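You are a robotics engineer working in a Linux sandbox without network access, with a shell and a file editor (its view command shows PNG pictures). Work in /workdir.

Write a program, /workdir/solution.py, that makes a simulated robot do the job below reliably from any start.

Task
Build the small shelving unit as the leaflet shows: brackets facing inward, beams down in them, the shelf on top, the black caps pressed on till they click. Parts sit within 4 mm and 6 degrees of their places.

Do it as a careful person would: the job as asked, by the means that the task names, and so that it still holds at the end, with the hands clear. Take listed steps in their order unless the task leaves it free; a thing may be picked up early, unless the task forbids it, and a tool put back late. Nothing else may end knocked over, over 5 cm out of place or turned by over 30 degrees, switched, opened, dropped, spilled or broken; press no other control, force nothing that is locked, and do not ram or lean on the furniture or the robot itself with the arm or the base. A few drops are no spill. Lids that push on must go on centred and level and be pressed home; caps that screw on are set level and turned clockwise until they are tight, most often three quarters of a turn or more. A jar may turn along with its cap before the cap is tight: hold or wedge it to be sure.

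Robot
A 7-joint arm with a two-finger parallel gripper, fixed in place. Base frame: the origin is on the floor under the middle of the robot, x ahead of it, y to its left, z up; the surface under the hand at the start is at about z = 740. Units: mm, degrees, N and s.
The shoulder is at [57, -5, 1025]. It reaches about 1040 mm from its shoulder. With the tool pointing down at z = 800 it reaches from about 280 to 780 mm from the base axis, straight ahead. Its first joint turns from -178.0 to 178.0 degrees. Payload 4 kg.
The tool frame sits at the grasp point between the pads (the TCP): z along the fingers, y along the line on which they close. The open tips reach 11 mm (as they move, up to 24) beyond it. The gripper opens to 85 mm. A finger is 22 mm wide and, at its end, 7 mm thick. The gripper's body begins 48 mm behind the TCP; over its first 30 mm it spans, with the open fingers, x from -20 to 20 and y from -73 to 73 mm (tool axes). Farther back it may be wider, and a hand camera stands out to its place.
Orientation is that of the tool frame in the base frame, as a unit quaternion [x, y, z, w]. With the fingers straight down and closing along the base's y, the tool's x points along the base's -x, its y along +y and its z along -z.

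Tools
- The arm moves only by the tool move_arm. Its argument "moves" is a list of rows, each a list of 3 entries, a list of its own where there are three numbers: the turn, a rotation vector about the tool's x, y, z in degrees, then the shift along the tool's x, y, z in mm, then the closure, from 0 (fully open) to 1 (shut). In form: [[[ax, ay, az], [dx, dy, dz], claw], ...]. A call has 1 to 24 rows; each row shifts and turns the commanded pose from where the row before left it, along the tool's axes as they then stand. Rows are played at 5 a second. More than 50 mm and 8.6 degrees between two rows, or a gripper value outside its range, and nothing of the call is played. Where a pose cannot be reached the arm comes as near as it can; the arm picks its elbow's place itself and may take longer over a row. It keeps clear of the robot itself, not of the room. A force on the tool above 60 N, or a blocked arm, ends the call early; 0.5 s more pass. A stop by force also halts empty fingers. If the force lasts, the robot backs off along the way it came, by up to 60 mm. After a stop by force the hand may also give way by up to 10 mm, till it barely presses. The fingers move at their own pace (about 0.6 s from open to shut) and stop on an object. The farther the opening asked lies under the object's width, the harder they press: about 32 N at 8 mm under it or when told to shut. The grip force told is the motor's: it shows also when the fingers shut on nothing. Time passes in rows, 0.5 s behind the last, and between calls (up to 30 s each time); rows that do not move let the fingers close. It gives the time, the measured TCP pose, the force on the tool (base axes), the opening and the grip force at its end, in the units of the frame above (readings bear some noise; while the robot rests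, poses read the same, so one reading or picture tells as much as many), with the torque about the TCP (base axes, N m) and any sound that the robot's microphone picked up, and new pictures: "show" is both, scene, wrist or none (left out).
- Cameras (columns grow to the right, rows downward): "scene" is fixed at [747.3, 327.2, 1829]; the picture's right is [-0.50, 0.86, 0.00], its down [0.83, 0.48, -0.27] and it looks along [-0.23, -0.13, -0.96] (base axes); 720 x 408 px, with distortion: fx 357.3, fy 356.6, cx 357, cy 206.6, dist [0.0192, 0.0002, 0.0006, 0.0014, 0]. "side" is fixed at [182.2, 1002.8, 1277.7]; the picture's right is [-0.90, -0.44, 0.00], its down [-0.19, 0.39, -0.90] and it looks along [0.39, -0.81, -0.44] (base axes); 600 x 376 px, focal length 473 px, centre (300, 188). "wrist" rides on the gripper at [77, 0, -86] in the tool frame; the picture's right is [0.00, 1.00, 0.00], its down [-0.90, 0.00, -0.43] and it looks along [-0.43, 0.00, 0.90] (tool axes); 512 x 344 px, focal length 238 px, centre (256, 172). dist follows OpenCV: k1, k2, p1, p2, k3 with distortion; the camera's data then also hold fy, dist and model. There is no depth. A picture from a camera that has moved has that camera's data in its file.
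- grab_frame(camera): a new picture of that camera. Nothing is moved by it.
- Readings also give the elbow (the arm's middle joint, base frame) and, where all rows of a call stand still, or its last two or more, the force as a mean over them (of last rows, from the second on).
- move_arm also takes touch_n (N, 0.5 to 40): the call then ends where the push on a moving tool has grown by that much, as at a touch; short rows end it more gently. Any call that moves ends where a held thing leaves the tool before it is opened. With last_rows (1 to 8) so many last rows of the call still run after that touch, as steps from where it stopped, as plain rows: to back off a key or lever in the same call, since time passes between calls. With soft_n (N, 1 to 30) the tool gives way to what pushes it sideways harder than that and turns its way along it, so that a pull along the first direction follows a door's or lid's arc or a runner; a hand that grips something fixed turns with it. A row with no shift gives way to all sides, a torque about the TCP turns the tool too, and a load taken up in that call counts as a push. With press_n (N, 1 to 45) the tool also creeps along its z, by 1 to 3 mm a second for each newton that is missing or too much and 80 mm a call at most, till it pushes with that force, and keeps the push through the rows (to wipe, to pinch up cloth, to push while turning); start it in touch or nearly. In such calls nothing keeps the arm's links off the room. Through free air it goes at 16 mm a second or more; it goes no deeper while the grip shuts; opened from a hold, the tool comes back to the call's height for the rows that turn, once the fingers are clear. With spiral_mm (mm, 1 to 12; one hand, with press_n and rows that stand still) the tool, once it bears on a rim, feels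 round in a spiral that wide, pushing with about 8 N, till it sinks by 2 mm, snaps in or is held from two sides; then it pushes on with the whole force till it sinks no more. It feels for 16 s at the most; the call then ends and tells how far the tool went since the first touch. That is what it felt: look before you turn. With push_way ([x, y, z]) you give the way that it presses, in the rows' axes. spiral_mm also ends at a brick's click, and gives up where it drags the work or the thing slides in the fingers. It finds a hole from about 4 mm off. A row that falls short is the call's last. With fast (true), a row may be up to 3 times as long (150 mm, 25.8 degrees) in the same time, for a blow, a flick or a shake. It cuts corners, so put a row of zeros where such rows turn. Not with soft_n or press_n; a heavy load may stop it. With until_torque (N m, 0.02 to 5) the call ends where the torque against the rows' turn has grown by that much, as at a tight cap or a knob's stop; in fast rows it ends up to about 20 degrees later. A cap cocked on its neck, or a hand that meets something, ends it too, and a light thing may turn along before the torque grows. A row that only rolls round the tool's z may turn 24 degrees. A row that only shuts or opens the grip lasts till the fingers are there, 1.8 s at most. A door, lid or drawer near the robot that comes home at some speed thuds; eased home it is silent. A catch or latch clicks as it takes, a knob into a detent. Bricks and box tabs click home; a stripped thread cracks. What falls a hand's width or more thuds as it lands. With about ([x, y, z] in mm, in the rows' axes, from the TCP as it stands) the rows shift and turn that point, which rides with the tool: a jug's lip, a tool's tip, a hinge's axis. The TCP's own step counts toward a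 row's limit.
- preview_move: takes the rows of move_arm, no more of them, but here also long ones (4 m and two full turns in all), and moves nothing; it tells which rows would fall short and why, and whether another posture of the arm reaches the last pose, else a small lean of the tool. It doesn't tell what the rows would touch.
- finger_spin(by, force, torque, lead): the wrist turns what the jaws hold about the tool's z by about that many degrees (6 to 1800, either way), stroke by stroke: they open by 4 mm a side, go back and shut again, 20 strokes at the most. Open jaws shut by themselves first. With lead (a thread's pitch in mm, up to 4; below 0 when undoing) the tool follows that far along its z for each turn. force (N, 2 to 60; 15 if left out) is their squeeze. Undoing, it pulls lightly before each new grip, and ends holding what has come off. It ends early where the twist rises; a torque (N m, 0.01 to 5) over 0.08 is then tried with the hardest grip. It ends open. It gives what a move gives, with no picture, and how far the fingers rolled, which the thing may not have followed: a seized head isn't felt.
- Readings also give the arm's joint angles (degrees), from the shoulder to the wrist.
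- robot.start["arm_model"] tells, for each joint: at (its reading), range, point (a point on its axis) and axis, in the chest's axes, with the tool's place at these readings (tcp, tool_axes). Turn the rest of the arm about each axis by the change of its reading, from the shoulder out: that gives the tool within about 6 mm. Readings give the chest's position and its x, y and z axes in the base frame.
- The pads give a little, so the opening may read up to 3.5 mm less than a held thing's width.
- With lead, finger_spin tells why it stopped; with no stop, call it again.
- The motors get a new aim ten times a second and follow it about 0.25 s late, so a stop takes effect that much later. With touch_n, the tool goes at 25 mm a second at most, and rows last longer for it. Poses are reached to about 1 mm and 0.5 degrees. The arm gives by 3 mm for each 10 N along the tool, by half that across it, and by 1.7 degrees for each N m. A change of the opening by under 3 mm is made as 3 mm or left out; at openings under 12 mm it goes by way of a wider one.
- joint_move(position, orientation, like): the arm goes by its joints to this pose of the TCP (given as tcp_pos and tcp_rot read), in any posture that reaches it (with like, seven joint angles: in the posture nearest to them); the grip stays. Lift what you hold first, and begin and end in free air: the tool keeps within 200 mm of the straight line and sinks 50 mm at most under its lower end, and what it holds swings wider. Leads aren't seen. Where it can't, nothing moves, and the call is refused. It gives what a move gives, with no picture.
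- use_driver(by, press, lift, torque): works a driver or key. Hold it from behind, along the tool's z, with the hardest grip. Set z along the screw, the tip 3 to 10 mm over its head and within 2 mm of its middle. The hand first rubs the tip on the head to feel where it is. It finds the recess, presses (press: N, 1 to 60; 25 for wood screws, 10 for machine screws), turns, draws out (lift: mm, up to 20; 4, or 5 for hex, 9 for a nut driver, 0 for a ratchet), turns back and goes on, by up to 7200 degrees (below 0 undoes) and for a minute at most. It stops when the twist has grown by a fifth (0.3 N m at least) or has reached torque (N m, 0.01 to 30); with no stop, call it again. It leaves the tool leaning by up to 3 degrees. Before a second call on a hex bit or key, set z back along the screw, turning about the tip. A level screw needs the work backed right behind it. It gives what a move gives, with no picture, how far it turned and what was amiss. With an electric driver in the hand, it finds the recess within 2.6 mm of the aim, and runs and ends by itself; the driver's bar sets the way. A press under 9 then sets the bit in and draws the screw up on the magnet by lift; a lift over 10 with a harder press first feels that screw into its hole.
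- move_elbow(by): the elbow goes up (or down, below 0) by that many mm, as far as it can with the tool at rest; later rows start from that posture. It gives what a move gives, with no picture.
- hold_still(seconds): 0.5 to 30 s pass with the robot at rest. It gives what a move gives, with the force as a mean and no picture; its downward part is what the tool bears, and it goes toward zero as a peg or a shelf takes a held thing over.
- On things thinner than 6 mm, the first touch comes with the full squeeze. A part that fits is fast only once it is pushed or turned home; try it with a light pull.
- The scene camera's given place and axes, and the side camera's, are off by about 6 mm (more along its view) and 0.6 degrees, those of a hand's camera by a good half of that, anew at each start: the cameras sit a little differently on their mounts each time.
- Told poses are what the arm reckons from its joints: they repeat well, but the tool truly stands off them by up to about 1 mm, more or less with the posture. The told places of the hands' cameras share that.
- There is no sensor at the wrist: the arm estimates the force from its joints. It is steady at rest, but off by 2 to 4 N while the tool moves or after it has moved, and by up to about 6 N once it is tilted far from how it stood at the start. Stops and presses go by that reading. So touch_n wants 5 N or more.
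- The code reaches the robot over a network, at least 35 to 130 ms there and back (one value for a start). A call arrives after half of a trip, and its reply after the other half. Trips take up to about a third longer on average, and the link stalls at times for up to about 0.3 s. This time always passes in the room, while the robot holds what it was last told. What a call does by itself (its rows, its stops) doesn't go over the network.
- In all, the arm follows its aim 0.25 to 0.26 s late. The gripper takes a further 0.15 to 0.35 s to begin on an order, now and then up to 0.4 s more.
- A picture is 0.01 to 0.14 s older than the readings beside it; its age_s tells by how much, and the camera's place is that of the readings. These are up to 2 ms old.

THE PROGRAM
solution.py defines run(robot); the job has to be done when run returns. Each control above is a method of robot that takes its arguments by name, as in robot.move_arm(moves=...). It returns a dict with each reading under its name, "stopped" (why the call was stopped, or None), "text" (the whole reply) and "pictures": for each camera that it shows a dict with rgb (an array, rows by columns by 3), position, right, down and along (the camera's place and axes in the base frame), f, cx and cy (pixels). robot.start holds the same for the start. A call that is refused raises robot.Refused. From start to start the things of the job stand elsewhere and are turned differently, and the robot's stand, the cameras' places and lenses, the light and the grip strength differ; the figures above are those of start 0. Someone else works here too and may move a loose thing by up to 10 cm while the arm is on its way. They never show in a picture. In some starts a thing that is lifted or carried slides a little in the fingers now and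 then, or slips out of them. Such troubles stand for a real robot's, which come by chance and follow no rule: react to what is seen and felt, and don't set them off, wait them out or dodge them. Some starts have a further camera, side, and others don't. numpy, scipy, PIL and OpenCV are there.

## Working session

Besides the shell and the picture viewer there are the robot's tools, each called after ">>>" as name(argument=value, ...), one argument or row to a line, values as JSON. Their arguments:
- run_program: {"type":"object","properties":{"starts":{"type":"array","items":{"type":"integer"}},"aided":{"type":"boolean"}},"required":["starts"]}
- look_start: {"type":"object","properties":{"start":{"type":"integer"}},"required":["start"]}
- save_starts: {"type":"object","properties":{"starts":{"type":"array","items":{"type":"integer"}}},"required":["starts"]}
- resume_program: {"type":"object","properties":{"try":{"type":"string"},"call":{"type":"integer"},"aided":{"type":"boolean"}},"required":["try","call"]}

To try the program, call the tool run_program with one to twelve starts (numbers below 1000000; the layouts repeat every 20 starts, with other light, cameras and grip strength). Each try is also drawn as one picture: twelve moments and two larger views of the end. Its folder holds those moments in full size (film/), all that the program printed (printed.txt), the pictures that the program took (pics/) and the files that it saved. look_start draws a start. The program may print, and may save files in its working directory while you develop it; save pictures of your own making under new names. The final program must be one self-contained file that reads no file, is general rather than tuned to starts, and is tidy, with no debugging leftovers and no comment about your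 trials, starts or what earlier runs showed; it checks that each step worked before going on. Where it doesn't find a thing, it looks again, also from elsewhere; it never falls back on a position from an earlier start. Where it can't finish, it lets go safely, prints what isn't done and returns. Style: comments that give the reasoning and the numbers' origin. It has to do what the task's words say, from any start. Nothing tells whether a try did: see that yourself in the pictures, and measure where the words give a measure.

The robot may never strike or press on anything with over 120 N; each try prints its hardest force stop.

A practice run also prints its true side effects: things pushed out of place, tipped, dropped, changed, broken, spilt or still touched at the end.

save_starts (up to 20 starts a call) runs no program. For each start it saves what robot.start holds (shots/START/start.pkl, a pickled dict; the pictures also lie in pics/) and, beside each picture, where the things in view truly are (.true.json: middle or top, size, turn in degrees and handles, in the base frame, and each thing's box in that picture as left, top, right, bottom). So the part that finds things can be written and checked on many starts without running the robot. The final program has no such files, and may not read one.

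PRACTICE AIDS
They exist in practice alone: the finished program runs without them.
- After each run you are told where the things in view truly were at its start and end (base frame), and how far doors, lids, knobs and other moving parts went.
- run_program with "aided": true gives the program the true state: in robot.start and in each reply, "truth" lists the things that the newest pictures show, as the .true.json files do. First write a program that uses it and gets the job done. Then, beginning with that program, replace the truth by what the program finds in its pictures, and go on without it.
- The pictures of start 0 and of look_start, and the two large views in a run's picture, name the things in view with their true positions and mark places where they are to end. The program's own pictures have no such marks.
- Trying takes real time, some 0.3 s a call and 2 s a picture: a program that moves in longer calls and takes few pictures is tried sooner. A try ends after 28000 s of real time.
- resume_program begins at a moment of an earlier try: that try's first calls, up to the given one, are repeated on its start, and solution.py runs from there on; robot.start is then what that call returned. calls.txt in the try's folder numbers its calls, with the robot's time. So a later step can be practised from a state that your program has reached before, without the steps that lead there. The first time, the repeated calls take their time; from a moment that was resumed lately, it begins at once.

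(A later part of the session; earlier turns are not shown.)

```bash
cd /workdir; cat src/10_geometry.py src/20_arm.py
```

```text
"""Builds the small shelving unit: posts, long beams, short beams, shelf, caps (the leaflet's order).

Every part is modelled as a few boxes.  Its pose is found by fitting the model's edges to pictures of
the wrist camera, which is first calibrated on the unit's base.  A planner picks a grip that is free of
collisions and within reach both where the part lies and where it belongs; if there is none, the part
is turned over in steps and set down in between.  Parts go in under force guard and are checked by eye
afterwards.  Whatever has moved, slid or fallen is looked for anew.

Units are mm, degrees and N.  A pose is a 4 x 4 matrix in the robot's base frame.
"""
import collections
import contextlib
import functools
import itertools
import math
import types

import cv2
import numpy as np
from scipy import ndimage
from scipy.spatial import KDTree
from scipy.spatial.transform import Rotation

X, Y, Z = np.eye(3)


class Trouble(Exception):
    """A step did not work out; the caller looks again and tries anew."""


class NoWay(Trouble):
    """No way to a pose was found; the hand is still in free air."""


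# ---------------------------------------------------------------- poses

def pose(place=(0, 0, 0), axes=np.eye(3)):
    result = np.eye(4)
    result[:3, :3], result[:3, 3] = axes, place
    return result


def spin(vector):
    """Rotation matrix of a rotation vector in degrees."""
    return cv2.Rodrigues(np.radians(np.asarray(vector, float)))[0]


def spin_vector(axes):
    return Rotation.from_matrix(axes).as_rotvec(degrees=True)


def turned(vector, place=(0, 0, 0)):
    return pose(place, spin(vector))


def inverse(frame):
    return pose(-frame[:3, :3].T @ frame[:3, 3], frame[:3, :3].T)


def apply(frame, points):
    """Points given in a frame (or in each of a stack of frames), in the frame's parent."""
    points = np.asarray(points, float)
    shift = frame[..., :3, 3] if points.ndim == 1 else frame[..., None, :3, 3]
    return points @ np.swapaxes(frame[..., :3, :3], -1, -2) + shift


def shifted(frame, by):
    """The pose moved along the room's axes."""
    return pose(by) @ frame


def twist(step):
    """The small motion [shift, rotation vector] as a pose."""
    return turned(step[3:], step[:3])


def difference(start, end):
    """The motion from one pose to another as [shift, rotation vector], in the first one's axes."""
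    step = inverse(start) @ end
    return np.r_[step[:3, 3], spin_vector(step[:3, :3])]


def apart(first, second):
    """Distance and angle between two poses."""
    step = difference(first, second)
    return np.linalg.norm(step[:3]), np.linalg.norm(step[3:])


def unit(vectors):
    return vectors / np.maximum(np.linalg.norm(vectors, axis=-1, keepdims=True), 1e-9)


def lean(direction):
    """Angle between a unit vector and straight up."""
    return np.degrees(np.arccos(np.clip(direction[..., 2], -1, 1)))


def heading(direction):
    return math.degrees(math.atan2(direction[1], direction[0]))


def tool_axes(yaw, tilt=0):
    """Fingers down with the camera's side toward yaw; a tilt above 0 leans the fingertips to that side."""
    return spin(yaw * Z) @ np.diag([1., -1, -1]) @ spin(tilt * Y)


# ---------------------------------------------------------------- the kit

def block(x, y, half_x, half_y, bottom, top):
    """A box, as its lowest and its highest corner."""
    return [[x - half_x, y - half_y, bottom], [x + half_x, y + half_y, top]]


def tube(x, y, outer, inner, bottom, top):
    """The four walls of a square tube."""
    middle, half = (outer + inner) / 2, (outer - inner) / 2
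    return [wall for side in (-middle, middle) for wall in (block(x + side, y, half, outer, bottom, top),
                                                            block(x, y + side, outer, half, bottom, top))]


def corners(box):
    return np.array(list(itertools.product(*np.transpose(box))))


class Shape:
    """A union of boxes, with points every `spacing` mm along its convex edges.
    The edges are chamfered by `bevel` mm, those of thin boxes by a fifth of their thickness.
    What a thing of this shape leans on may `give` by that many mm."""

    def __init__(self, boxes, spacing, bevel=1.2, give=0.):
        self.boxes, self.give = np.array(boxes, float), give
        self.corners = np.concatenate([corners(box) for box in self.boxes])
        samples, bevels = [], []
        for box, (i, j, k) in itertools.product(self.boxes, [(0, 1, 2), (1, 2, 0), (2, 0, 1)]):
            count = int((box[1, i] - box[0, i]) / spacing)
            for side_j, side_k, n in itertools.product((0, 1), (0, 1), range(count)):
                point = np.zeros(3)
                point[[i, j, k]] = np.interp(n + .5, [0, count], box[:, i]), box[side_j, j], box[side_k, k]
                samples.append([point, np.eye(3)[i], np.eye(3)[j] * (2 * side_j - 1), np.eye(3)[k] * (2 * side_k - 1)])
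                bevels.append(min(bevel, min(box[1] - box[0]) / 5))
        samples = np.array(samples)
        # Where boxes join there is no edge: around a true one, three of the four quarters are empty.
        convex = np.ones(len(samples), bool)
        for a, b in ((.1, .1), (.1, -.1), (-.1, .1)):
            probes = (samples[:, 0] + a * samples[:, 2] + b * samples[:, 3])[:, None]
            convex &= ~((probes > self.boxes[:, 0]) & (probes < self.boxes[:, 1])).all(2).any(1)
        self.points, self.tangents, self.normals = samples[convex, 0], samples[convex, 1], samples[convex, 2:]
        self.bevels = np.array(bevels)[convex]

    def skin(self):
        """Points for testing contact: those on the edges, and a grid of 10 mm over the boxes."""
        grids = [itertools.product(*(np.linspace(low, high, 2 + int((high - low) / 10)) for low, high in box.T))
                 for box in self.boxes]
        return np.r_[self.points, list(itertools.chain(*grids))]

    def inward(self):
        """For each point of the skin, the way toward the middle of its box, by 3 mm at most along each axis."""
        middles = self.boxes.mean(1)
        owners = (abs(self.skin[:, None] - middles) - (self.boxes[:, 1] - middles)).max(2).argmin(1)
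        return np.clip(middles[owners] - self.skin, -3, 3)


class Solids:
    """The boxes of several things, placed in the room."""

    def __init__(self, things):
        rows = [(thing.pose[:3, :3], apply(thing.pose, box.mean(0)), (box[1] - box[0]) / 2, thing)
                for thing in things for box in thing.shape.boxes]
        self.axes, self.middles, self.halves = (np.array([row[n] for row in rows]) for n in range(3))
        self.things, self.owners = things, [row[3] for row in rows]

    def _near(self, low, high):
        reach = np.einsum('nij,nj->ni', np.abs(self.axes), self.halves)
        return np.flatnonzero(((self.middles + reach > low) & (self.middles - reach < high)).all(1))

    def clearance(self, centres, radii, enough=30.):
        """Least gap between the boxes and a set of balls (or each of a stack of sets), up to `enough`."""
        gaps = np.full(centres.shape[:-1], enough)
        flat = centres.reshape(-1, 3)
        spread = np.max(radii) + enough
        for n in self._near(flat.min(0) - spread, flat.max(0) + spread):
            outside = np.abs((centres - self.middles[n]) @ self.axes[n]) - self.halves[n]
            beyond = np.maximum(outside, 0)
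            distance = np.sqrt(np.einsum('...i,...i', beyond, beyond))
            gaps = np.minimum(gaps, np.where(distance > 0, distance, -1.) - radii)
        return gaps.min(-1)

    def contacts(self, points, within):
        """The points that are in a box or within that far of one: (their numbers, ways out, depths)."""
        found = [(np.zeros(0, int), np.zeros((0, 3)), np.zeros(0))]
        for n in self._near(points.min(0) - within, points.max(0) + within):
            local = (points - self.middles[n]) @ self.axes[n]
            outside = np.abs(local) - self.halves[n]
            near = np.flatnonzero(np.sort(outside)[:, 1:].clip(0) @ [1e3, 1] < within)
            axis = outside[near].argmax(1)
            found.append((near, self.axes[n].T[axis] * np.sign(local[near, axis])[:, None], -outside[near, axis]))
        return [np.concatenate(column) for column in zip(*found)]

    def entry(self, n, origin, rays, shrink=0.):
        """Multiples of the rays at which they enter box n; infinite where they miss it."""
        start, local = (origin - self.middles[n]) @ self.axes[n], rays @ self.axes[n]
        local = np.where(np.abs(local) < 1e-9, 1e-9, local)
        half = np.sign(local) * (self.halves[n] - shrink)
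        first, last = ((-half - start) / local).max(-1), ((half - start) / local).min(-1)
        return np.where((first < last) & (first > 0), first, np.inf)

    def travel(self, points, way):
        """How far a set of points (or each of a stack of sets) can go that way before one of them meets a box."""
        ends = points.reshape(-1, 3) + np.array([0 * way, 1000 * way])[:, None]
        near = self._near(ends.min((0, 1)), ends.max((0, 1)))
        return np.min([np.full(points.shape[:-1], np.inf)] + [self.entry(n, points, way) for n in near], 0).min(-1)

    def hide(self, eye, points):
        """Which of the points lie behind a box.  The boxes shrink a little, so as not to hide their own edges."""
        hidden = np.zeros(len(points), bool)
        if len(points):
            for n in self._near(np.minimum(points.min(0), eye), np.maximum(points.max(0), eye)):
                hidden |= self.entry(n, eye, points - eye, shrink=.4) < 1
        return hidden


class Thing:
    """Something in the room.  Its tint is the colour class by which it is told from its surroundings."""

    def __init__(self, name, shape, at, tint=None):
        self.name, self.shape, self.pose, self.tint = name, shape, at, tint

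    def at(self, other_pose):
        return Thing(self.name, self.shape, other_pose, self.tint)


# The kit's dimensions, as measured in close-ups.  The base and the board have their origin in the middle
# of the face where they meet, x pointing away from the robot and y to its left.
TABLE_HEIGHT = 740.
BOARD_THICKNESS, PLATE_THICKNESS, SOCKET_TOP = 9., 8., 34.
SOCKET_X, SOCKET_Y = 62., 110.
POST_LENGTH, POST_WIDTH = 160., 18.
BRACKET_FLOOR = 104.  # over the post's foot
BEAM_WIDTH, BEAM_HEIGHT = 12., 22.
CAP_WIDTH, CAP_HEIGHT = 25., 16.
CORNERS = [(1, 1), (-1, 1), (1, -1), (-1, -1)]
HOLDERS = [(95., -190. - 56 * n) for n in range(4)]
RAILS = (50., 270., 14.)  # the middle between their tops

SOCKET = Shape(tube(0, 0, 13.3, 10.3, PLATE_THICKNESS, SOCKET_TOP), 2, .7)
BASE = Shape([block(0, 0, 78, 126, 0, PLATE_THICKNESS)]
             + [wall + [x * SOCKET_X, y * SOCKET_Y, 0] for x, y in CORNERS for wall in SOCKET.boxes], 3, .7)
BOARD = Shape([block(0, 0, 140, 400, -BOARD_THICKNESS, 0)], 8, .7)
# What is fixed on the board, all of it black: post holders, rails for the shelf, clips for the beams.
FIXTURES = Shape([wall for x, y in HOLDERS for wall in tube(x, y, 13.6, 9.6, 0, 14)]
                 + [block(RAILS[0], RAILS[1] + side * 60, 55, 6, 0, RAILS[2]) for side in (-1, 1)]
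                 + [block(x + side * 9.4, -275 + end * reach, 2.1, 7, 0, 6)
                    for x, reach in ((25, 60.3), (-21.6, 60.3), (-68, 31.5), (-114.4, 31.5))
                    for side in (-1, 1) for end in (-1, 1)], 4)
KIT = Shape(np.r_[BASE.boxes, BOARD.boxes, FIXTURES.boxes], 3, .7)
LABEL = Shape([block(-127.5, 0, 10, 78, 0, .2)], 50)  # white, and of about a post's size
# The table ends 85 mm before the board and 180 mm to its left.
TABLE = Shape([block(170, -35, 395, 615, -40, -BOARD_THICKNESS)], 200)
# Room that the hand stays out of: the wall to the right, and the leaflet, which stands behind the
# board's left half and leans back by a little over half its height.
KEEP_OUT = Shape([block(0, -740, 900, 100, -100, 900)]
                 + [block(457 + .55 * z, 290, 300, 280, z - 10, z + 20) for z in range(0, 270, 30)], 200)
# The same in the robot's frame: its stand and column, and all that is behind them, such as the scene camera's pole.
ROBOT = Shape([block(0, 0, 115, 240, 0, 1080), block(-300, 0, 330, 900, 0, 2000)], 200)

# A post has its origin in its middle, z up, and its brackets (a floor and two cheeks) toward x and y.
_BRACKET = [[[9, -9, 20], [20, 9, 24]], [[9, 7.2, 24], [20, 9, 40]], [[9, -9, 24], [20, -7.2, 40]]]
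POST = Shape([block(0, 0, 9, 9, -80, 80)] + _BRACKET + [np.array(box)[:, [1, 0, 2]] for box in _BRACKET], 2.5)
# Beams lie along their x and stand on a narrow face.
LONG_BEAM = Shape([block(0, 0, 100.5, BEAM_WIDTH / 2, -BEAM_HEIGHT / 2, BEAM_HEIGHT / 2)], 2.5, 1.5)
SHORT_BEAM = Shape([block(0, 0, 52.5, BEAM_WIDTH / 2, -BEAM_HEIGHT / 2, BEAM_HEIGHT / 2)], 2, 1.5)
# The shelf's origin is in the middle of its plate's underside; it has a fin on top and two lips below.
# It is heavy enough to sway the posts in their sockets.
SHELF = Shape([block(0, 0, 71, 100, 0, 3), block(0, 0, 49.5, 3, 3, 31)]
              + [block(side * 70, 0, 1, 100, -5, 0) for side in (-1, 1)], 4, give=4.)
# A cap is open toward its -z.
CAP = Shape([block(0, 0, CAP_WIDTH / 2, CAP_WIDTH / 2, -CAP_HEIGHT / 2, CAP_HEIGHT / 2)], 1.5, 1.4)
CAP.skin = CAP.skin[abs(CAP.skin[:, :2]).max(1) > 12]  # only its walls count, since a post fits inside
PARTS = {part.name: part for part in (
    Thing('post', POST, np.eye(4), 'grey'), Thing('long beam', LONG_BEAM, np.eye(4), 'orange'),
    Thing('short beam', SHORT_BEAM, np.eye(4), 'blue'), Thing('shelf', SHELF, np.eye(4), 'steel'),
    Thing('cap', CAP, np.eye(4), 'black'))}


# ---------------------------------------------------------------- the hand's shape

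FULL_OPENING = 85.
CAMERA_PLACE = np.array([77., 0, -86])


def tip_reach(width):
    """How far the fingertips stand beyond the TCP: they swing on 57 mm links, from 11 mm (open) to 24."""
    return 24 - 53 * (1 - math.sqrt(1 - ((width / 2 - 5) / 57) ** 2))


def hand_balls(width):
    """Balls that fill the hand at this opening, in the tool frame: (centres, radii)."""
    tip, inner = tip_reach(width), width / 2
    finger = [(x, inner + 3.5, tip - back, 3.5) for x in (-7.5, -2.5, 2.5, 7.5) for back in (3.5, 9, 16, 24, 33)]
    finger += [(x, inner + y, tip - .3, .3) for x in (-10.7, 10.7) for y in (.3, 6.7)]
    finger += [(0, inner + 8, tip - back, 6) for back in (22, 32)]
    finger += [(x, inner + y, tip - 49, 12) for x in (-7, 7) for y in (13, 23)]
    finger += [(x, (inner + 84) / 2, (tip - 127) / 2, 13) for x in (-4, 4)]
    finger += [(0, 22, -72, 23), (0, 47, -74, 21)]
    body = [(0, 0, -72, 24), (0, 0, -100, 40), (0, 0, -130, 42)] + [(0, 0, z, 50) for z in range(-170, -340, -40)]
    cameras = [(82, 0, -97, 30), (50, 0, -115, 22)] + [(57, y, -152, 24) for y in (-28, 0, 28)]
    plug = [(-45, y, z, 19) for y in (-5, 5) for z in (-97, -116)]
    balls = np.array(finger + [(x, -y, z, r) for x, y, z, r in finger] + body + cameras + plug, float)
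    return balls[:, :3], balls[:, 3]


def hand_hulls(width):
    """Point sets in the tool frame whose outlines cover the hand in the wrist camera's picture."""
    tip, inner = tip_reach(width), width / 2
    pad = corners([[-11, inner, tip - 38], [11, inner + 7.5, tip]])
    rib = corners([[-8, inner + 4, tip - 40], [8, inner + 15, tip - 12]])
    knuckle = corners([[-20, inner + 1, tip - 56], [20, inner + 18, tip - 36]])
    joint = corners([[-15, inner + 12, tip - 58], [15, inner + 34, tip - 41]])
    finger = [pad, rib, np.r_[rib[:2] * [-1, 1, 1], rib[6:], joint],
              np.r_[knuckle, corners([[-20, 6, -80], [20, 20, -70]])],
              np.r_[joint, corners([[-15, 40, -85], [15, 70, -58]])]]
    return finger + [hull * [1, -1, 1] for hull in finger] + [corners([[-20, -40, -80], [20, 40, -47]])]


# ---------------------------------------------------------------- the arm

class Kinematics:
    """The arm as a ball shoulder, an elbow and a ball wrist.  That is true to about 2 degrees a joint,
    which is enough to tell beforehand whether a pose or a path is within reach."""

    AXES = (Z, Y, -Z, Y, -Z, Y, -Z)
    # The elbow stays clear of stretched, where forces read badly; the upper arm hardly leans back, as
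    # the scene camera's pole stands behind the robot.
    OWN_LIMITS = {1: (-30, 126), 3: (8, 145)}

    def __init__(self, start):
        model = start['arm_model']
        points = np.array(model['point']) + start['chest position']
        tcp = np.array(model['tcp']) + start['chest position']
        self.shoulder = np.r_[points[0, :2], points[1, 2]]
        self.upper, self.fore, self.hand = np.linalg.norm(np.diff([*points[1::2], tcp], axis=0), axis=1)
        self.limits = np.array([self.OWN_LIMITS.get(n, limits) for n, limits in enumerate(model['range'])], float)

    def forward(self, joints):
        """The tool's pose and the Jacobian (mm and radians) at these joint angles."""
        axes, place, lines = np.eye(3), self.shoulder, []
        for axis, angle, link in zip(self.AXES, joints, (0, self.upper, 0, self.fore, 0, self.hand, 0)):
            lines.append((place, axes @ axis))
            axes = axes @ spin(axis * angle)
            place = place + axes[:, 2] * link
        points, directions = np.swapaxes(lines, 0, 1)
        return pose(place, axes * [-1, -1, 1]), np.c_[np.cross(directions, place - points), directions].T

    def wrist(self, tools):
        return tools[..., :3, 3] - self.hand * tools[..., :3, 2] - self.shoulder

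    def postures(self, tools, swivel):
        """Joint angles for a stack of tool poses, with the elbow swung by `swivel` from its highest place."""
        wrist = self.wrist(tools)
        span = np.linalg.norm(wrist, axis=1, keepdims=True)
        along = wrist / span
        side = unit(np.cross(Z, along))
        out = math.cos(math.radians(swivel)) * np.cross(along, side) + math.sin(math.radians(swivel)) * side
        cosine = np.clip((span ** 2 + self.upper ** 2 - self.fore ** 2) / (2 * span * self.upper), -1, 1)
        upper = cosine * along + np.sqrt(1 - cosine ** 2) * out
        fore = unit(wrist - self.upper * upper)
        hinge = np.cross(out, along)
        shoulder_axis = unit(np.cross(Z, upper))
        shoulder_axis *= np.sign((shoulder_axis * side).sum(1, keepdims=True))
        wrist_axis = unit(np.cross(fore, tools[:, :3, 2]))

        def angle(first, second, about):
            return np.degrees(np.arctan2((np.cross(first, second) * about).sum(-1), (first * second).sum(-1)))

        return np.stack([angle(Y, shoulder_axis, Z), angle(Z, upper, shoulder_axis),
                         angle(shoulder_axis, hinge, -upper), angle(upper, fore, hinge),
                         angle(hinge, wrist_axis, -fore), angle(fore, tools[:, :3, 2], wrist_axis),
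                         angle(wrist_axis, -tools[:, :3, 1], -tools[:, :3, 2])], axis=1)

    def margin(self, joints):
        """Degrees left to the nearest limit.  The wrist must not straighten either: it would flip there."""
        left = np.minimum(joints - self.limits[:, 0], self.limits[:, 1] - joints).min(-1)
        return np.minimum(left, joints[..., 5] - 8)

    def ease(self, tools):
        """The margin at each of these poses with the elbow at its best, less a little for swinging it."""
        return np.max([self.margin(self.postures(tools, swivel)) - abs(swivel) / 12
                       for swivel in (0, -20, 20, -40, 40)], axis=0)

    def track(self, joints, path):
        """Follows a path with the least joint motion, as the robot does: (last joint angles, least margin)."""
        joints, least = np.array(joints, float), np.inf
        for target in path:
            for _ in range(3):
                now, jacobian = self.forward(joints)
                error = np.r_[target[:3, 3] - now[:3, 3], np.radians(spin_vector(target[:3, :3] @ now[:3, :3].T))]
                joints += np.degrees(jacobian.T @ np.linalg.solve(jacobian @ jacobian.T + 1e-4 * np.eye(6), error))
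            # If the last of three corrections was still over a mm or half a degree, the pose is out of reach.
            least = min(least, self.margin(joints) if (abs(error) < [1, 1, 1, .01, .01, .01]).all() else -20)
            if least < -10:
                break
        return joints, least


def line(start, end, step=45., turn=8.):
    """Poses on the straight way from start (left out) to end, at most `step` mm and `turn` degrees apart."""
    motion = difference(start, end)
    count = max(1, math.ceil(np.linalg.norm(motion[:3]) / step), math.ceil(np.linalg.norm(motion[3:]) / turn))
    return [start @ twist(motion * n / count) for n in range(1, count + 1)]


class Arm:
    """The robot's controls in terms of poses.  Rows are relative to the commanded pose, so that is kept as `aim`."""

    def __init__(self, robot):
        self.robot, self.reading = robot, robot.start
        self.aim, self.clicks = self.pose, 0
        self.closure = float(np.clip(1 - self.width / FULL_OPENING, 0, 1))

    @property
    def pose(self):
        return pose(self.reading['tcp_pos'], Rotation.from_quat(self.reading['tcp_rot']).as_matrix())

    @property
    def joints(self):
        return np.array(self.reading['joint angles'])

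    @property
    def width(self):
        return self.reading['gripper_width']

    @property
    def force(self):
        return np.array(self.reading['wrist_force'])

    def _play(self, steps, **options):
        """Plays steps of [shift, rotation vector] in one call, and tells why that was stopped, if it was."""
        rows = [[step[3:].tolist(), step[:3].tolist(), self.closure] for step in steps]
        self.reading = self.robot.move_arm(moves=rows, **options)
        self.clicks += any(sound in str(self.reading.get('heard')) for sound in ('snap', 'click'))
        if self.reading['stopped']:
            self.aim = self.pose
        return self.reading['stopped']

    def _got_to(self, path):
        """The number of the pose that is nearest to the tool's; a radian counts as much as 40 mm."""
        return np.argmin(abs(np.array(path) - self.pose)[:, :3].sum(1) @ [20, 20, 20, 1])

    def follow(self, path, touch=None, pressing=False):
        """Moves through the poses and tells whether a touch of that many N ended the move.
        Any other stop is trouble, and so is falling short, unless the tool is meant to press on something."""
        path = [step for start, end in zip([self.aim] + path, path) for step in line(start, end, 49, 8.4)]
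        for first in range(0, len(path), 24):
            part = [self.aim] + path[first:first + 24]
            self.aim = part[-1]
            stopped = self._play([difference(start, end) for start, end in zip(part, part[1:])],
                                 **({'touch_n': touch} if touch else {}))
            if stopped and touch and 'as much as was asked' in stopped:
                # A touch leaves the commanded pose on the path, as far along as the tool got.
                passed = [at for start, end in zip(part, part[1:]) for at in line(start, end, .25, .25)]
                self.aim = passed[self._got_to(passed)]
                return True
            if stopped:
                raise Trouble(stopped.split(';')[0])
            distance, angle = apart(self.aim, self.pose)
            if not (pressing or touch) and (distance > 6 or angle > 3):
                # This may be a dead end, where the robot keeps clear of itself; the way it came is known to be open.
                self.aim, behind = self.pose, part[:max(self._got_to(part), 1)]
                self.follow(behind[::-1][:4], pressing=True)
                raise NoWay('the arm fell short')
        return False

    def move(self, *goals, step=45., **options):
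        """Follows straight lines from goal to goal; `step`, the length of a row, sets the speed."""
        return self.follow([at for start, end in zip((self.aim,) + goals, goals) for at in line(start, end, step)],
                           **options)

    def swing(self, goal, joints):
        """Goes to a pose by the joints, which sets the posture.  Tells whether the robot found a way there."""
        try:
            self.reading = self.robot.joint_move(position=goal[:3, 3].tolist(), like=joints.tolist(),
                                                 orientation=Rotation.from_matrix(goal[:3, :3]).as_quat().tolist())
        except self.robot.Refused:
            return False
        self.aim = goal
        if self.reading['stopped'] or apart(goal, self.pose)[0] > 6:
            self.aim = self.pose
            raise Trouble((self.reading['stopped'] or 'the arm fell short').split(';')[0])
        return True

    def rest(self, rows=2):
        stopped = self._play([np.zeros(6)] * rows)
        if stopped:
            raise Trouble(stopped.split(';')[0])

    def set_opening(self, width):
        """Lets the fingers go to this opening during the next move."""
        self.closure = float(np.clip(1 - width / FULL_OPENING, 0, 1))

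    def fingers(self, width):
        """Drives the fingers to this opening (0 is the hardest grip) and waits for them."""
        self.set_opening(width)
        self.rest(3)
```

```bash
cd /workdir; cat src/30_sight.py
```

```text
# ---------------------------------------------------------------- pictures

def camera_pose(picture):
    axes = np.array([picture['right'], picture['down'], picture['along']]).T
    return pose(picture['position'], Rotation.from_matrix(axes).as_matrix())


def sample(image, places):
    """The image's values at an array of (column, row) places with two leading dimensions."""
    places = np.ascontiguousarray(places, np.float32)
    return cv2.remap(image, places, None, cv2.INTER_LINEAR, borderMode=cv2.BORDER_REPLICATE)


def ramp(values, low, high):
    """0 up to `low`, 1 from `high` on, and linear between."""
    return np.clip((values - low) / (high - low), 0, 1).astype(np.float32)


class Camera:
    """The wrist camera.  Its told mount is off by some mm; `error` holds that, once it is calibrated."""

    def __init__(self, picture, tool):
        self.told_mount = inverse(tool) @ camera_pose(picture)
        self.error = np.eye(4)
        self.wood, self.gains, self.steel = np.zeros(3, np.float32), np.ones(3, np.float32), .62  # see balance_colours
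        self.focal = picture['f']
        self.centre = np.array([picture['cx'], picture['cy']]) - .5
        self.size = np.array(picture['rgb'].shape[1::-1])
        columns, rows = np.meshgrid(*(np.arange(n) for n in self.size))
        self.rays = self.ray(np.stack([columns, rows], -1))

    @property
    def mount(self):
        return self.told_mount @ self.error

    def ray(self, pixels):
        flat = (np.asarray(pixels) - self.centre) / self.focal
        return np.concatenate([flat, np.ones_like(flat[..., :1])], -1)

    def project(self, points):
        """Pixels of points in the camera's frame; those behind the camera land far outside the picture."""
        return points[..., :2] / np.maximum(points[..., 2:], 1) * self.focal + self.centre

    def open_sight(self, width):
        """Mask of the pixels that the hand leaves free at this opening."""
        covered = np.ones(self.size[::-1], np.uint8)
        covered[1:-1, 1:-1] = 0
        for hull in hand_hulls(width):
            pixels = self.project(apply(inverse(self.mount), hull))
            cv2.fillConvexPoly(covered, cv2.convexHull(np.round(pixels).astype(np.int32)), 1)
        return cv2.dilate(covered, np.ones((5, 5), np.uint8)) == 0

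    def free(self, sight, pixels):
        pixels = np.clip(np.round(pixels), 0, self.size - 1).astype(int)
        return sight[pixels[..., 1], pixels[..., 0]]


class View:
    """A picture of the wrist camera."""

    def __init__(self, camera, picture, width):
        self.camera, self.width, self.rgb = camera, width, picture['rgb']
        # The camera's axes are told with one more digit than the tool's, so the tool's pose is taken from them.
        self.tool = camera_pose(picture) @ inverse(camera.told_mount)
        self.smooth = cv2.GaussianBlur(self.rgb.astype(np.float32), (0, 0), .7)
        self.slopes = [cv2.Sobel(self.smooth, cv2.CV_32F, dx, 1 - dx, scale=1 / 8) for dx in (1, 0)]
        # Most of a picture is plain, so its median slope is the grain; an edge has to stand out from that.
        self.faint = 2 + 3 * np.median(np.linalg.norm(self.slopes[0], axis=2))
        self.sight = camera.open_sight(width)

    @property
    def eye(self):
        return self.tool @ self.camera.mount

    def pixels(self, points):
        return self.camera.project(apply(inverse(self.eye), points))

    def colours(self):
        """Logarithms of red over green, of blue over green and of the brightness, measured from the board's."""
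        red, green, blue = cv2.split(np.log(self.smooth + 4))
        return (cv2.merge([red - green, blue - green, (red + green + blue) / 3]) - self.camera.wood) * self.camera.gains

    def tints(self):
        """How much each pixel looks like each kind of part, from 0 to 1.  The limits lie between the values
        measured for (redness, blueness, brightness): long beam (.45, -.3, -.2), short beam (-.5, .8, -.4),
        cap (-.2, .3, -.9), shelf and base (-.28, .36, .3), post (-.18, .28, any), table (-.23, .27, .05)."""
        redness, blueness, brightness = cv2.split(self.colours())
        orange, blue = ramp(redness, .08, .25), ramp(blueness - redness, .72, .95)
        # Exposure and shade vary, so darkness is measured from the median of 130 px around.
        coarse = np.where(self.sight, brightness, np.median(brightness[self.sight]))[::4, ::4]
        around = cv2.medianBlur(np.clip(coarse * 60 + 128, 0, 255).astype(np.uint8), 33).astype(np.float32)
        darkness = (cv2.resize(around, brightness.shape[::-1]) - 128) / 60 - brightness
        black = ramp(.6 * np.clip(blueness, 0, .3) + darkness, .35, .8) * (1 - orange) * (1 - blue)
        steel = ramp(blueness - redness - self.camera.steel, -.1, -.03) * (1 - blue) * (1 - black)
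        # A post is as grey as the table, but it is a bar under 21 px wide that is lighter or darker.
        grey = ramp(blueness - redness, .15, .3) * (1 - blue)
        contrast = np.max([cv2.morphologyEx(cv2.GaussianBlur(brightness, (0, 0), 1), hat, np.ones((21, 21)))
                           for hat in (cv2.MORPH_TOPHAT, cv2.MORPH_BLACKHAT)], 0)
        bar = cv2.morphologyEx(ramp(contrast, .08, .18), cv2.MORPH_CLOSE, np.ones((7, 7))) * grey
        return {'orange': orange, 'blue': blue, 'black': black, 'steel': steel, 'grey': grey, 'grey bar': bar}

    def render(self, solids):
        """For each pixel, the depth of the nearest box and its number (-1 where there is none)."""
        eye = self.eye
        depth, owner = np.full(self.sight.shape, np.inf, np.float32), np.full(self.sight.shape, -1)
        for n, (axes, middle, half) in enumerate(zip(solids.axes, solids.middles, solids.halves)):
            pixels = self.pixels(middle + corners([-half, half]) @ axes.T)
            low, high = (np.clip(end, 0, self.camera.size).astype(int) for end in (pixels.min(0), pixels.max(0) + 2))
            window = np.s_[low[1]:high[1], low[0]:high[0]]
            entry = solids.entry(n, eye[:3, 3], self.camera.rays[window] @ eye[:3, :3].T)
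            owner[window][entry < depth[window]] = n
            depth[window] = np.minimum(depth[window], entry)
        return depth, owner


def balance_colours(base, views):
    """Takes the camera's colour cast, its saturation and the strength of the light from the wood around the
    base and from the base's plate, which is made to read .62 in blueness less redness."""
    def colour(xs, ys):
        points = apply(base.pose, [(x, y, 0) for x in xs for y in ys])
        return np.median(np.concatenate([sample(view.colours(), view.pixels(points)[None])[0] for view in views]), 0)

    wood, plate = colour((-110, -95, 95, 110), range(-140, 141, 20)), colour((-40, 0, 40), range(-80, 81, 20))
    camera, coldness = views[0].camera, max((plate - wood) @ [-1, 1, 0], .3)
    gain = min(.62 / coldness, 1.1)  # cameras differ by a tenth; a paler plate is overexposed, and so is the shelf
    camera.wood, camera.gains, camera.steel = wood, np.float32([gain, gain, 1]), gain * coldness


def find_board(pictures, middle=(500, 50), span=800, cell=5):
    """The board's rough pose and how well it matched: it is the warm-coloured oblong around the cold base."""
    grid = np.arange(-span, span + 1., cell)
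    points = np.stack(np.broadcast_arrays(grid[:, None] + middle[0], grid + middle[1], TABLE_HEIGHT + 9), -1)
    total, count = np.zeros(points.shape[:2]), np.zeros(points.shape[:2])
    for picture in pictures:
        local = apply(inverse(camera_pose(picture)), points.reshape(-1, 3)).reshape(points.shape)
        flat = local[..., :2] / np.maximum(local[..., 2:], 1)
        radial = 1 + picture.get('dist', [0])[0] * (flat ** 2).sum(-1, keepdims=True)
        pixels = flat * radial * picture['f'] + [picture['cx'] - .5, picture['cy'] - .5]
        colour = np.log(sample(picture['rgb'], pixels) + 20.)
        seen = ((pixels > 0) & (pixels < picture['rgb'].shape[1::-1])).all(-1) & (np.abs(flat) < 1.5).all(-1)
        if seen.any():
            warmth = colour[..., 0] - colour[..., 2]
            total += seen * np.clip(warmth - np.percentile(warmth[seen], 30), 0, .5)
            count += seen
    warmth = (total / np.maximum(count, 1)).astype(np.float32)
    half = 470 // cell
    offsets = np.stack(np.meshgrid(*[np.arange(-half, half + 1.) * cell] * 2, indexing='ij'), -1)
    best = (-1, None)
    for yaw in np.arange(-45, 45.1, 1.5):
        x, y = np.moveaxis(offsets @ spin(yaw * Z)[:2, :2], -1, 0)
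        wood = (abs(x) < 140) & (abs(y) < 400) & ~((abs(x) < 78) & (abs(y) < 126))
        cold = (abs(x) < 180) & (abs(y) < 440) & ~wood
        wood &= ~((x > -25) & (x < 125) & (y > 165) & (y < 375))  # the shelf's rack may be full or empty
        pattern = (wood / wood.sum() - cold / cold.sum()).astype(np.float32)
        _, match, _, (j, i) = cv2.minMaxLoc(cv2.filter2D(warmth, -1, pattern, borderType=cv2.BORDER_CONSTANT))
        best = max(best, (match, turned(yaw * Z, points[i, j])), key=lambda entry: entry[0])
    return best[1], best[0]


# ---------------------------------------------------------------- fitting edges

class Edges:
    """The edges of a thing that a view should show, each with the likeliest edge found near it in the picture."""

    def __init__(self, view, thing, reach, others=None):
        shape, eye, camera = thing.shape, view.eye, view.camera
        to_camera = inverse(eye) @ thing.pose
        heights = np.einsum('nkj,nj->nk', shape.normals, inverse(to_camera)[:3, 3] - shape.points)
        facing = heights > 0
        # Of a chamfer's two edges, the outline is the one on the face that is seen more edge-on.
        blend = np.where(facing.all(1, keepdims=True), .5, abs(heights) > abs(heights[:, ::-1]))
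        local = apply(to_camera, shape.points - np.einsum('nk,nkj->nj', blend * shape.bevels[:, None], shape.normals))
        pixels = camera.project(local)
        shown = np.flatnonzero(facing.any(1) & (local[:, 2] > 30) & camera.free(view.sight, pixels))
        for solids in (Solids([thing]) if len(shape.boxes) > 1 else None, others):
            if solids:
                shown = shown[~solids.hide(eye[:3, 3], apply(thing.pose, shape.points[shown]))]
        self.count = len(shown)
        self.points, self.tangents = shape.points[shown], shape.tangents[shown]
        self.local, pixels = local[shown], pixels[shown]
        self.outline = ~facing[shown].all(1)
        along = camera.project(self.local + self.tangents @ to_camera[:3, :3].T) - pixels
        outward = camera.project(self.local + shape.normals[shown].sum(1) @ to_camera[:3, :3].T) - pixels
        across = unit(along)[:, ::-1] * [1, -1]
        across *= np.where((across * outward).sum(1, keepdims=True) < 0, -1, 1)
        # How far each edge moves across itself in the picture, in pixels, for a mm in the camera's frame.
        self.pull = np.c_[across, -(across * self.local[:, :2]).sum(1) / self.local[:, 2]] \
            * camera.focal / self.local[:, 2:]
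        own_pull = self.pull @ to_camera[:3, :3]
        self.jacobian = np.c_[own_pull, np.radians(np.cross(self.points, own_pull))]
        # Edges seen nearly end-on crowd their points together; inner edges are often too faint to see.
        self.worth = np.minimum(1, np.linalg.norm(along, axis=1) * self.local[:, 2] / camera.focal) \
            * np.where(self.outline, 1, .4)
        self.offset, self.strength = self._search(view, thing.tint, pixels, across, reach)

    def _search(self, view, tint, pixels, across, reach):
        """Scans across each edge point: the offset in pixels and the strength (0 to 1) of the best edge there."""
        if not self.count:
            return np.zeros(0), np.zeros(0)
        steps = np.arange(-math.ceil(reach) - 1., math.ceil(reach) + 2)
        places = pixels[:, None] + across[:, None] * steps[:, None]
        right, down = (sample(slope, places) for slope in view.slopes)
        a, b = across[:, None, :1], across[:, None, 1:]
        slope = np.linalg.norm(right * a + down * b, axis=2)
        clean = np.maximum(slope - .7 * np.linalg.norm(right * b - down * a, axis=2), 0)
        strength = clean ** 2 / (clean ** 2 + view.faint ** 2)
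        if tint in ('orange', 'blue', 'black'):  # on the outline, the thing's colour or its shaded side has to end
            inside, outside = (np.maximum(sample(view.tints[tint], at), .6 * sample(view.tints['black'], at))
                               for at in (places - 2.5 * across[:, None], places + 2.5 * across[:, None]))
            strength *= np.where(self.outline[:, None], ramp(inside - outside, -.05, .5), inside * outside)
        peak = (slope[:, 1:-1] > slope[:, :-2]) & (slope[:, 1:-1] >= slope[:, 2:])
        strength = strength[:, 1:-1] * peak * view.camera.free(view.sight, places[:, 1:-1])
        best = np.argmax(strength * slope[:, 1:-1] ** .5 * np.exp(-(steps[1:-1] / reach) ** 2), axis=1)
        rows = np.arange(self.count)
        before, at, after = (slope[rows, best + n] for n in range(3))
        between = np.clip((before - after) / np.minimum(2 * (before - 2 * at + after), -1e-6), -.5, .5)
        return steps[best + 1] + between, strength[rows, best]

    def weights(self, residuals, reach):
        """Weights for least squares.  Neighbouring points err alike, so each counts as if it erred by 1.5 px."""
        return self.worth * self.strength / (1 + (residuals / max(.7, reach / 3)) ** 2) ** 2 / 1.5 ** 2

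    def support(self):
        """The worth of the edge points that the picture bears out, and that of all, by the axis they run along."""
        borne_out = self.strength * np.exp(-.5 * (self.offset / 1.2) ** 2)
        return np.array([borne_out * self.worth, self.worth]) @ self.tangents


def trust(sigmas, frame=np.eye(4)):
    """Information matrix of a prior whose sigmas (mm, degrees) hold in `frame`, given in the thing's own frame."""
    axes, place = frame[:3, :3].T, frame[:3, 3]
    carry = np.block([[axes, np.radians(axes @ np.cross(np.eye(3), place).T)], [np.zeros((3, 3)), axes]])
    return carry.T @ np.diag(1 / np.square(sigmas)) @ carry


LOOSE = trust([20, 20, 20, 30, 30, 30])
FINE, WIDE = (4, 2.5, 2), (9, 6, 4, 2.5, 2)  # reaches of the edge search in pixels, round by round


def support(thing, views, others=None):
    """The share of a thing's edges that the views bear out; 0 if they show hardly any.  The few edges across
    a long thing are all that tells where it ends, so each direction counts by the cube root of its worth."""
    found, total = np.sum([Edges(view, thing, 2, others).support() for view in views], axis=0) + [[0], [1e-6]]
    return np.average(found / total, weights=np.cbrt(total) * np.minimum(total, 3)) * min(total.sum() / 15, 1)


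def fit(thing, views, others=None, prior=LOOSE, reaches=WIDE, resting=False):
    """The thing moved so that its edges lie on those in the views, and their support there.
    A resting thing is kept out of the others: the shadow at its foot would draw it into the ground."""
    fitted = thing
    for reach in reaches:
        found = [Edges(view, fitted, reach, others) for view in views]
        gone, step = difference(thing.pose, fitted.pose), np.zeros(6)
        lifts, depths = np.zeros((0, 6)), np.zeros(0)
        if resting:
            numbers, ways, depths = others.contacts(apply(fitted.pose, thing.shape.skin), 4.)
            ways, depths = ways @ fitted.pose[:3, :3], depths - thing.shape.give
            lifts = np.c_[ways, np.radians(np.cross(thing.shape.skin[numbers], ways))]
        for _ in range(4):
            sunk = depths > lifts @ step - .05
            matrix = prior + 10 * lifts[sunk].T @ lifts[sunk]
            vector = -prior @ gone + 10 * lifts[sunk].T @ depths[sunk]
            for edges in found:
                weighted = edges.jacobian.T * edges.weights(edges.offset - edges.jacobian @ step, reach)
                matrix += weighted @ edges.jacobian
                vector += weighted @ edges.offset
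            step = np.linalg.solve(matrix, vector)
        fitted = fitted.at(fitted.pose @ twist(step))
    return fitted, support(fitted, views, others)


def calibrate(base, views, others):
    """Fits the base's pose and the error of the camera's mount together, from views of the base all round."""
    camera = views[0].camera
    level = turned(heading(base.pose[:3, 0]) * Z, np.r_[base.pose[:2, 3], TABLE_HEIGHT + BOARD_THICKNESS])
    # The base lies level on a table of about the told height; the mount is true to some 4 mm (more along
    # the view) and 0.4 degrees.
    prior = np.diag(1 / np.square([30, 30, .4, .03, .03, 10, 4, 4, 8, .4, .4, .4]))
    for reach in (9, 7, 5, 4, 3, 2, 2):
        found = [Edges(view, base, reach, others) for view in views]
        gone, step = np.r_[difference(level, base.pose), difference(np.eye(4), camera.error)], np.zeros(12)
        for _ in range(4):
            matrix, vector = prior.copy(), -prior @ gone
            for edges in found:
                jacobian = np.c_[edges.jacobian, -edges.pull, -np.radians(np.cross(edges.local, edges.pull))]
                weighted = jacobian.T * edges.weights(edges.offset - jacobian @ step, reach)
                matrix += weighted @ jacobian
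                vector += weighted @ edges.offset
            step = np.linalg.solve(matrix, vector)
        base, camera.error = base.at(base.pose @ twist(step[:6])), camera.error @ twist(step[6:])
    for view in views:
        view.sight = camera.open_sight(view.width)
    return base, support(base, views, others)
```

```bash
cd /workdir; cat src/40_pilot.py
```

```text
# ---------------------------------------------------------------- the bench and the ways over it

class Bench:
    """What is known to be on the table."""

    def __init__(self, board_pose):
        self.lay_out(board_pose)

    def lay_out(self, board_pose):
        """Starts over with the kit as it is delivered: nothing built, and posts to be expected in their holders."""
        self.base, self.board = Thing('base', BASE, board_pose, 'steel'), Thing('board', BOARD, board_pose)
        self.table = Thing('table', TABLE, board_pose)
        self.keep_out = [Thing('wall', KEEP_OUT, board_pose), Thing('robot', ROBOT, np.eye(4))]
        self.loose = [PARTS['post'].at(board_pose @ turned(-90 * Z, (x, y, POST_LENGTH / 2))) for x, y in HOLDERS]
        self.built = {}  # by their place

    def forget(self, part):
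        self.loose = [other for other in self.loose if other is not part]
        self.built = {place: other for place, other in self.built.items() if other is not part}

    def unbuild(self, place):
        """Counts the part in a place as loose again, and gives it."""
        self.loose.append(self.built.pop(place))
        return self.loose[-1]

    def among_posts(self, part):
        """Whether a part lies on the base, under where the beams go."""
        return (abs(apply(inverse(self.base.pose), part.pose[:3, 3])) < [SOCKET_X, SOCKET_Y, 70]).all()

    def fallen_shelf(self, part):
        """Whether this is a shelf that leans on the unit or lies on it; on its rails it is 14 mm up."""
        return part.name == 'shelf' and part.pose[2, 3] > self.base.pose[2, 3] + 35

    def furniture(self):
        return [self.table, self.board, Thing('fixtures', FIXTURES, self.board.pose, 'black'), self.base]

    def things(self, *without):
        return [thing for thing in self.furniture() + list(self.built.values()) + self.loose if thing not in without]

    def solids(self, *without):
        return Solids(self.things(*without))

    def obstacles(self, *without):
        return Solids(self.things(*without) + self.keep_out)


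def dense(path):
    """A path as a stack of poses, close enough together for nothing to slip through between them."""
    return np.array(path[:1] + [step for start, end in zip(path, path[1:]) for step in line(start, end, 12, 4)])


class Pilot:
    """Takes the hand, with what it holds, from one pose in free air to another, and to viewpoints."""

    BERTH = 18.  # kept from all things on the way: room for errors of some mm and for a part that slides
    SWING_BERTH = 30.  # in a move by the joints; that may also sink 50 mm under the way that is expected

    def __init__(self, robot, bench):
        self.robot, self.bench = robot, bench
        self.arm, self.kinematics = Arm(robot), Kinematics(robot.start)
        self.camera = Camera(robot.start['pictures']['wrist'], self.arm.pose)
        self.held = None  # the part in the hand, with its pose in the tool frame as last seen
        self.grasp = None  # that pose as the pads hold it, free of the errors of any one picture

    def clearance(self, tools, obstacles, enough=BERTH, opening=0.):
        """The least gap between the obstacles and the hand, with what it holds, at each of these poses."""
        centres, radii = hand_balls(max(self.arm.width, FULL_OPENING * (1 - self.arm.closure), opening))
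        if self.held:
            points = apply(self.held.pose, np.r_[self.held.shape.corners, self.held.shape.skin[::5]])
            centres, radii = np.r_[centres, points], np.r_[radii, np.zeros(len(points))]
        return obstacles.clearance(apply(tools, centres), radii, enough)

    def _rise(self, tool, joints, obstacles):
        """Yields the steps of a way up, as (pose, joint angles), for as long as it is free.  It is straight, except
        where the joints run out or things are near: there the tool steps aside, backs off, comes upright or rolls."""
        kinematics, least = self.kinematics, -np.inf
        for _ in range(24):
            back, spare = -tool[:3, 2], min(kinematics.margin(joints) - .3, 4)
            least = max(least, min(self.clearance(tool, obstacles) - 2, 3))
            upright = spin(unit(np.cross(back, Z)) * min(lean(back), 8))
            turns = [np.eye(3), upright, spin(8 * back) @ upright, spin(-8 * back) @ upright]
            shifts = [30 * Z + 20 * aside for aside in (0 * X, X, -X, Y, -Y)] + [30 * back, 3 * Z]
            options = []
            for shift, turn in itertools.product(shifts, turns):
                at = pose(tool[:3, 3] + shift, turn @ tool[:3, :3])
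                after, margin = kinematics.track(joints, [at])
                room = self.clearance(dense([tool, at]), obstacles, self.SWING_BERTH + 5)
                if margin > spare and room.min() > least:
                    want = (self.SWING_BERTH + 5 - room[-1]) / 2 + max(20 - margin, 0) / 2 + (30 - shift[2]) / 4
                    options.append((want + bool(options), at, after))  # the first one is the plainest
                    if not want:
                        break
            if not options:
                return
            _, tool, joints = min(options, key=lambda option: option[0])
            yield tool, joints

    def rise(self, height):
        """Takes the hand up to about that height, or as far as the way is free."""
        way = []
        for tool, _ in self._rise(self.arm.aim, self.arm.joints, self.bench.obstacles()):
            if tool[2, 3] > height + 30:
                break
            way.append(tool)
        self.arm.follow(way)

    def _postures(self, path):
        """(Least joint margin along a path, joint angles at its start) for some places of the elbow, best first."""
        options = []
        for swivel in (0, -20, 20, -40, 40):
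            joints = self.kinematics.postures(path[0][None], swivel)[0]
            options.append((min(self.kinematics.track(joints, path)[1], 20) - abs(swivel) / 12, joints))
        return sorted(options, key=lambda option: -option[0])

    def _crossings(self, goal, joints, obstacles):
        """Yields the ways up from where the hand is and from the goal, from low to high."""
        ways = [(self.arm.aim, self.arm.joints)], [(goal, joints)]
        rises = [self._rise(*way[0], obstacles) for way in ways]
        yield ways
        for height in np.arange(max(self.arm.aim[2, 3], goal[2, 3]) - 15, TABLE_HEIGHT + 480, 30):
            for way, rise in zip(ways, rises):
                while way[-1][0][2, 3] < height and (step := next(rise, None)):
                    way.append(step)
            yield ways

    def _swing_over(self, up, down, first, last, obstacles):
        """Rises, crosses by the joints and comes down, if there is a free way for that.  Tells whether there was."""
        stops = np.linspace(first, last, 31)
        swept = np.array([self.kinematics.forward(joints)[0] for joints in stops[:-1]] + down[:1])
        if self.clearance(np.r_[swept, shifted(swept, -30 * Z)], obstacles, self.SWING_BERTH).min() < self.SWING_BERTH:
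            return False
        self.arm.follow(up[1:])
        # The robot may refuse a long swing, so that is split; a leg that it still refuses is played as rows.
        leg = 30 // (1 + int(abs(last - first).max() / 125))
        for end in range(leg, 31, leg):
            if not self.arm.swing(swept[end], stops[end]):
                self.arm.follow(list(swept[end - leg + 1:end + 1]))
        self.arm.follow(down[1:])
        return True

    def _cross(self, goal, then=()):
        """Goes to the goal by the lowest free way, arriving in a posture that allows the poses that follow.
        Tells whether there was such a way."""
        arm, kinematics, obstacles = self.arm, self.kinematics, self.bench.obstacles()
        onward = [goal] + [step for first, second in zip([goal, *then], then) for step in line(first, second)]
        spare = min(kinematics.margin(arm.joints) - 1, 4)
        for best, joints in self._postures(onward)[:3]:
            for ups, downs in self._crossings(goal, joints, obstacles) if best > -2 else ():
                up, down = [tool for tool, _ in ups], [tool for tool, _ in downs[::-1]]
                if self.clearance(dense([up[-1], down[0]]), obstacles).min() >= self.BERTH:
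                    path = up[1:] + line(up[-1], down[0]) + down[1:]
                    arrival, margin = kinematics.track(arm.joints, path)
                    # The present posture is kept if it is nearly as good as the best, and its elbow stays up.
                    if margin > spare and kinematics.track(arrival, onward)[1] > np.clip(best - 3, 0, 10) \
                            and abs(arrival[2]) < 50:
                        arm.follow(path)
                        return True
                if kinematics.track(downs[-1][1], down + onward)[1] > min(best, 4) - 2 \
                        and self._swing_over(up, down, ups[-1][1], downs[-1][1], obstacles):
                    return True
        return False

    def _go_aloft(self):
        """Goes to an easy pose high over the table, and tells whether there was a way."""
        arm, outward = self.arm, heading(self.arm.aim[:3, 3])
        aloft = spin(outward * Z) @ [520, 0, TABLE_HEIGHT + 400]
        stops = sorted((pose(aloft, tool_axes(outward + yaw)) for yaw in (0, 90, -90)),
                       key=lambda stop: apart(arm.aim, stop)[1])
        for _ in range(4):
            if any(self._cross(stop) for stop in stops):
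                return True
            # The joints are planned with wide margins, so the robot itself may well get higher.
            higher = shifted(arm.aim, 50 * Z)
            room = self.clearance(dense([arm.aim, higher]), self.bench.obstacles())
            if room.min() < min(room[0] - 2, 3) or higher[2, 3] > aloft[2]:
                break
            arm.move(higher, step=10)
        return False

    def go(self, goal, then=()):
        """Crosses to the goal, directly or else from aloft."""
        if not (self._cross(goal, then) or self._go_aloft() and self._cross(goal, then)):
            raise NoWay('no free way')

    def picture(self):
        self.arm.rest()  # the picture is older than its pose, so the arm must have settled
        return View(self.camera, self.robot.grab_frame(camera='wrist')['pictures']['wrist'], self.arm.width)

    def look(self, points, distance, earlier=(), without=(), floor=0., yaws=range(-150, 151, 30), facing=Z):
        """A picture of these points from about that far and from the side they are `facing`, where most of them
        show and no earlier view stood.  The hand stays over `floor`; `without` holds the things looked at."""
        camera, middle = self.camera, points.mean(0)
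        # The middle goes where the picture is free of the fingers: 37 px over its centre.
        sight_line = camera.mount[:3, :3] @ unit(camera.ray(camera.centre - [0, 37]))
        options = list(itertools.product(yaws, range(-15, 46, 15) if facing is Z else range(-45, 76, 15),
                                         (1, 1.25, 1.6, 2)))
        axes = np.array([tool_axes(heading(middle) + yaw, tilt) for yaw, tilt, _ in options])
        scales, directions = np.array(options)[:, 2], axes @ sight_line
        eyes = middle - directions * distance * scales[:, None]
        tools = np.array([pose(eye - turn @ camera.mount[:3, 3], turn) for eye, turn in zip(eyes, axes)])
        usable = (self.kinematics.ease(tools) > 8) & (tools[:, 2, 3] > floor) \
            & (self.clearance(tools, self.bench.obstacles(), 30., FULL_OPENING) >= 30)
        novelty = .05 + ramp(-directions @ facing, .2, .75)
        for view in earlier:  # views 35 degrees apart tell depth well enough
            angles = np.degrees(np.arccos(np.clip(directions @ unit(middle - view.eye[:3, 3]), -1, 1)))
            novelty *= .15 + .85 * ramp(angles, 0, 35)
        solids, sight, scores = self.bench.solids(*without), camera.open_sight(FULL_OPENING), np.zeros(len(tools))
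        for n in np.flatnonzero(usable):
            shown = camera.free(sight, camera.project(apply(inverse(tools[n] @ camera.mount), points)))
            shown &= ~solids.hide(eyes[n], points)
            way, turn = apart(self.arm.aim, tools[n])
            scores[n] = shown.mean() * novelty[n] / scales[n] / (1 + way / 3000 + turn / 900)
        for n in np.argsort(-scores)[:6]:
            if scores[n] > 0:
                try:
                    self.go(tools[n])
                    self.arm.set_opening(FULL_OPENING)
                    return self.picture()
                except NoWay:
                    pass
        raise NoWay('no viewpoint')
```

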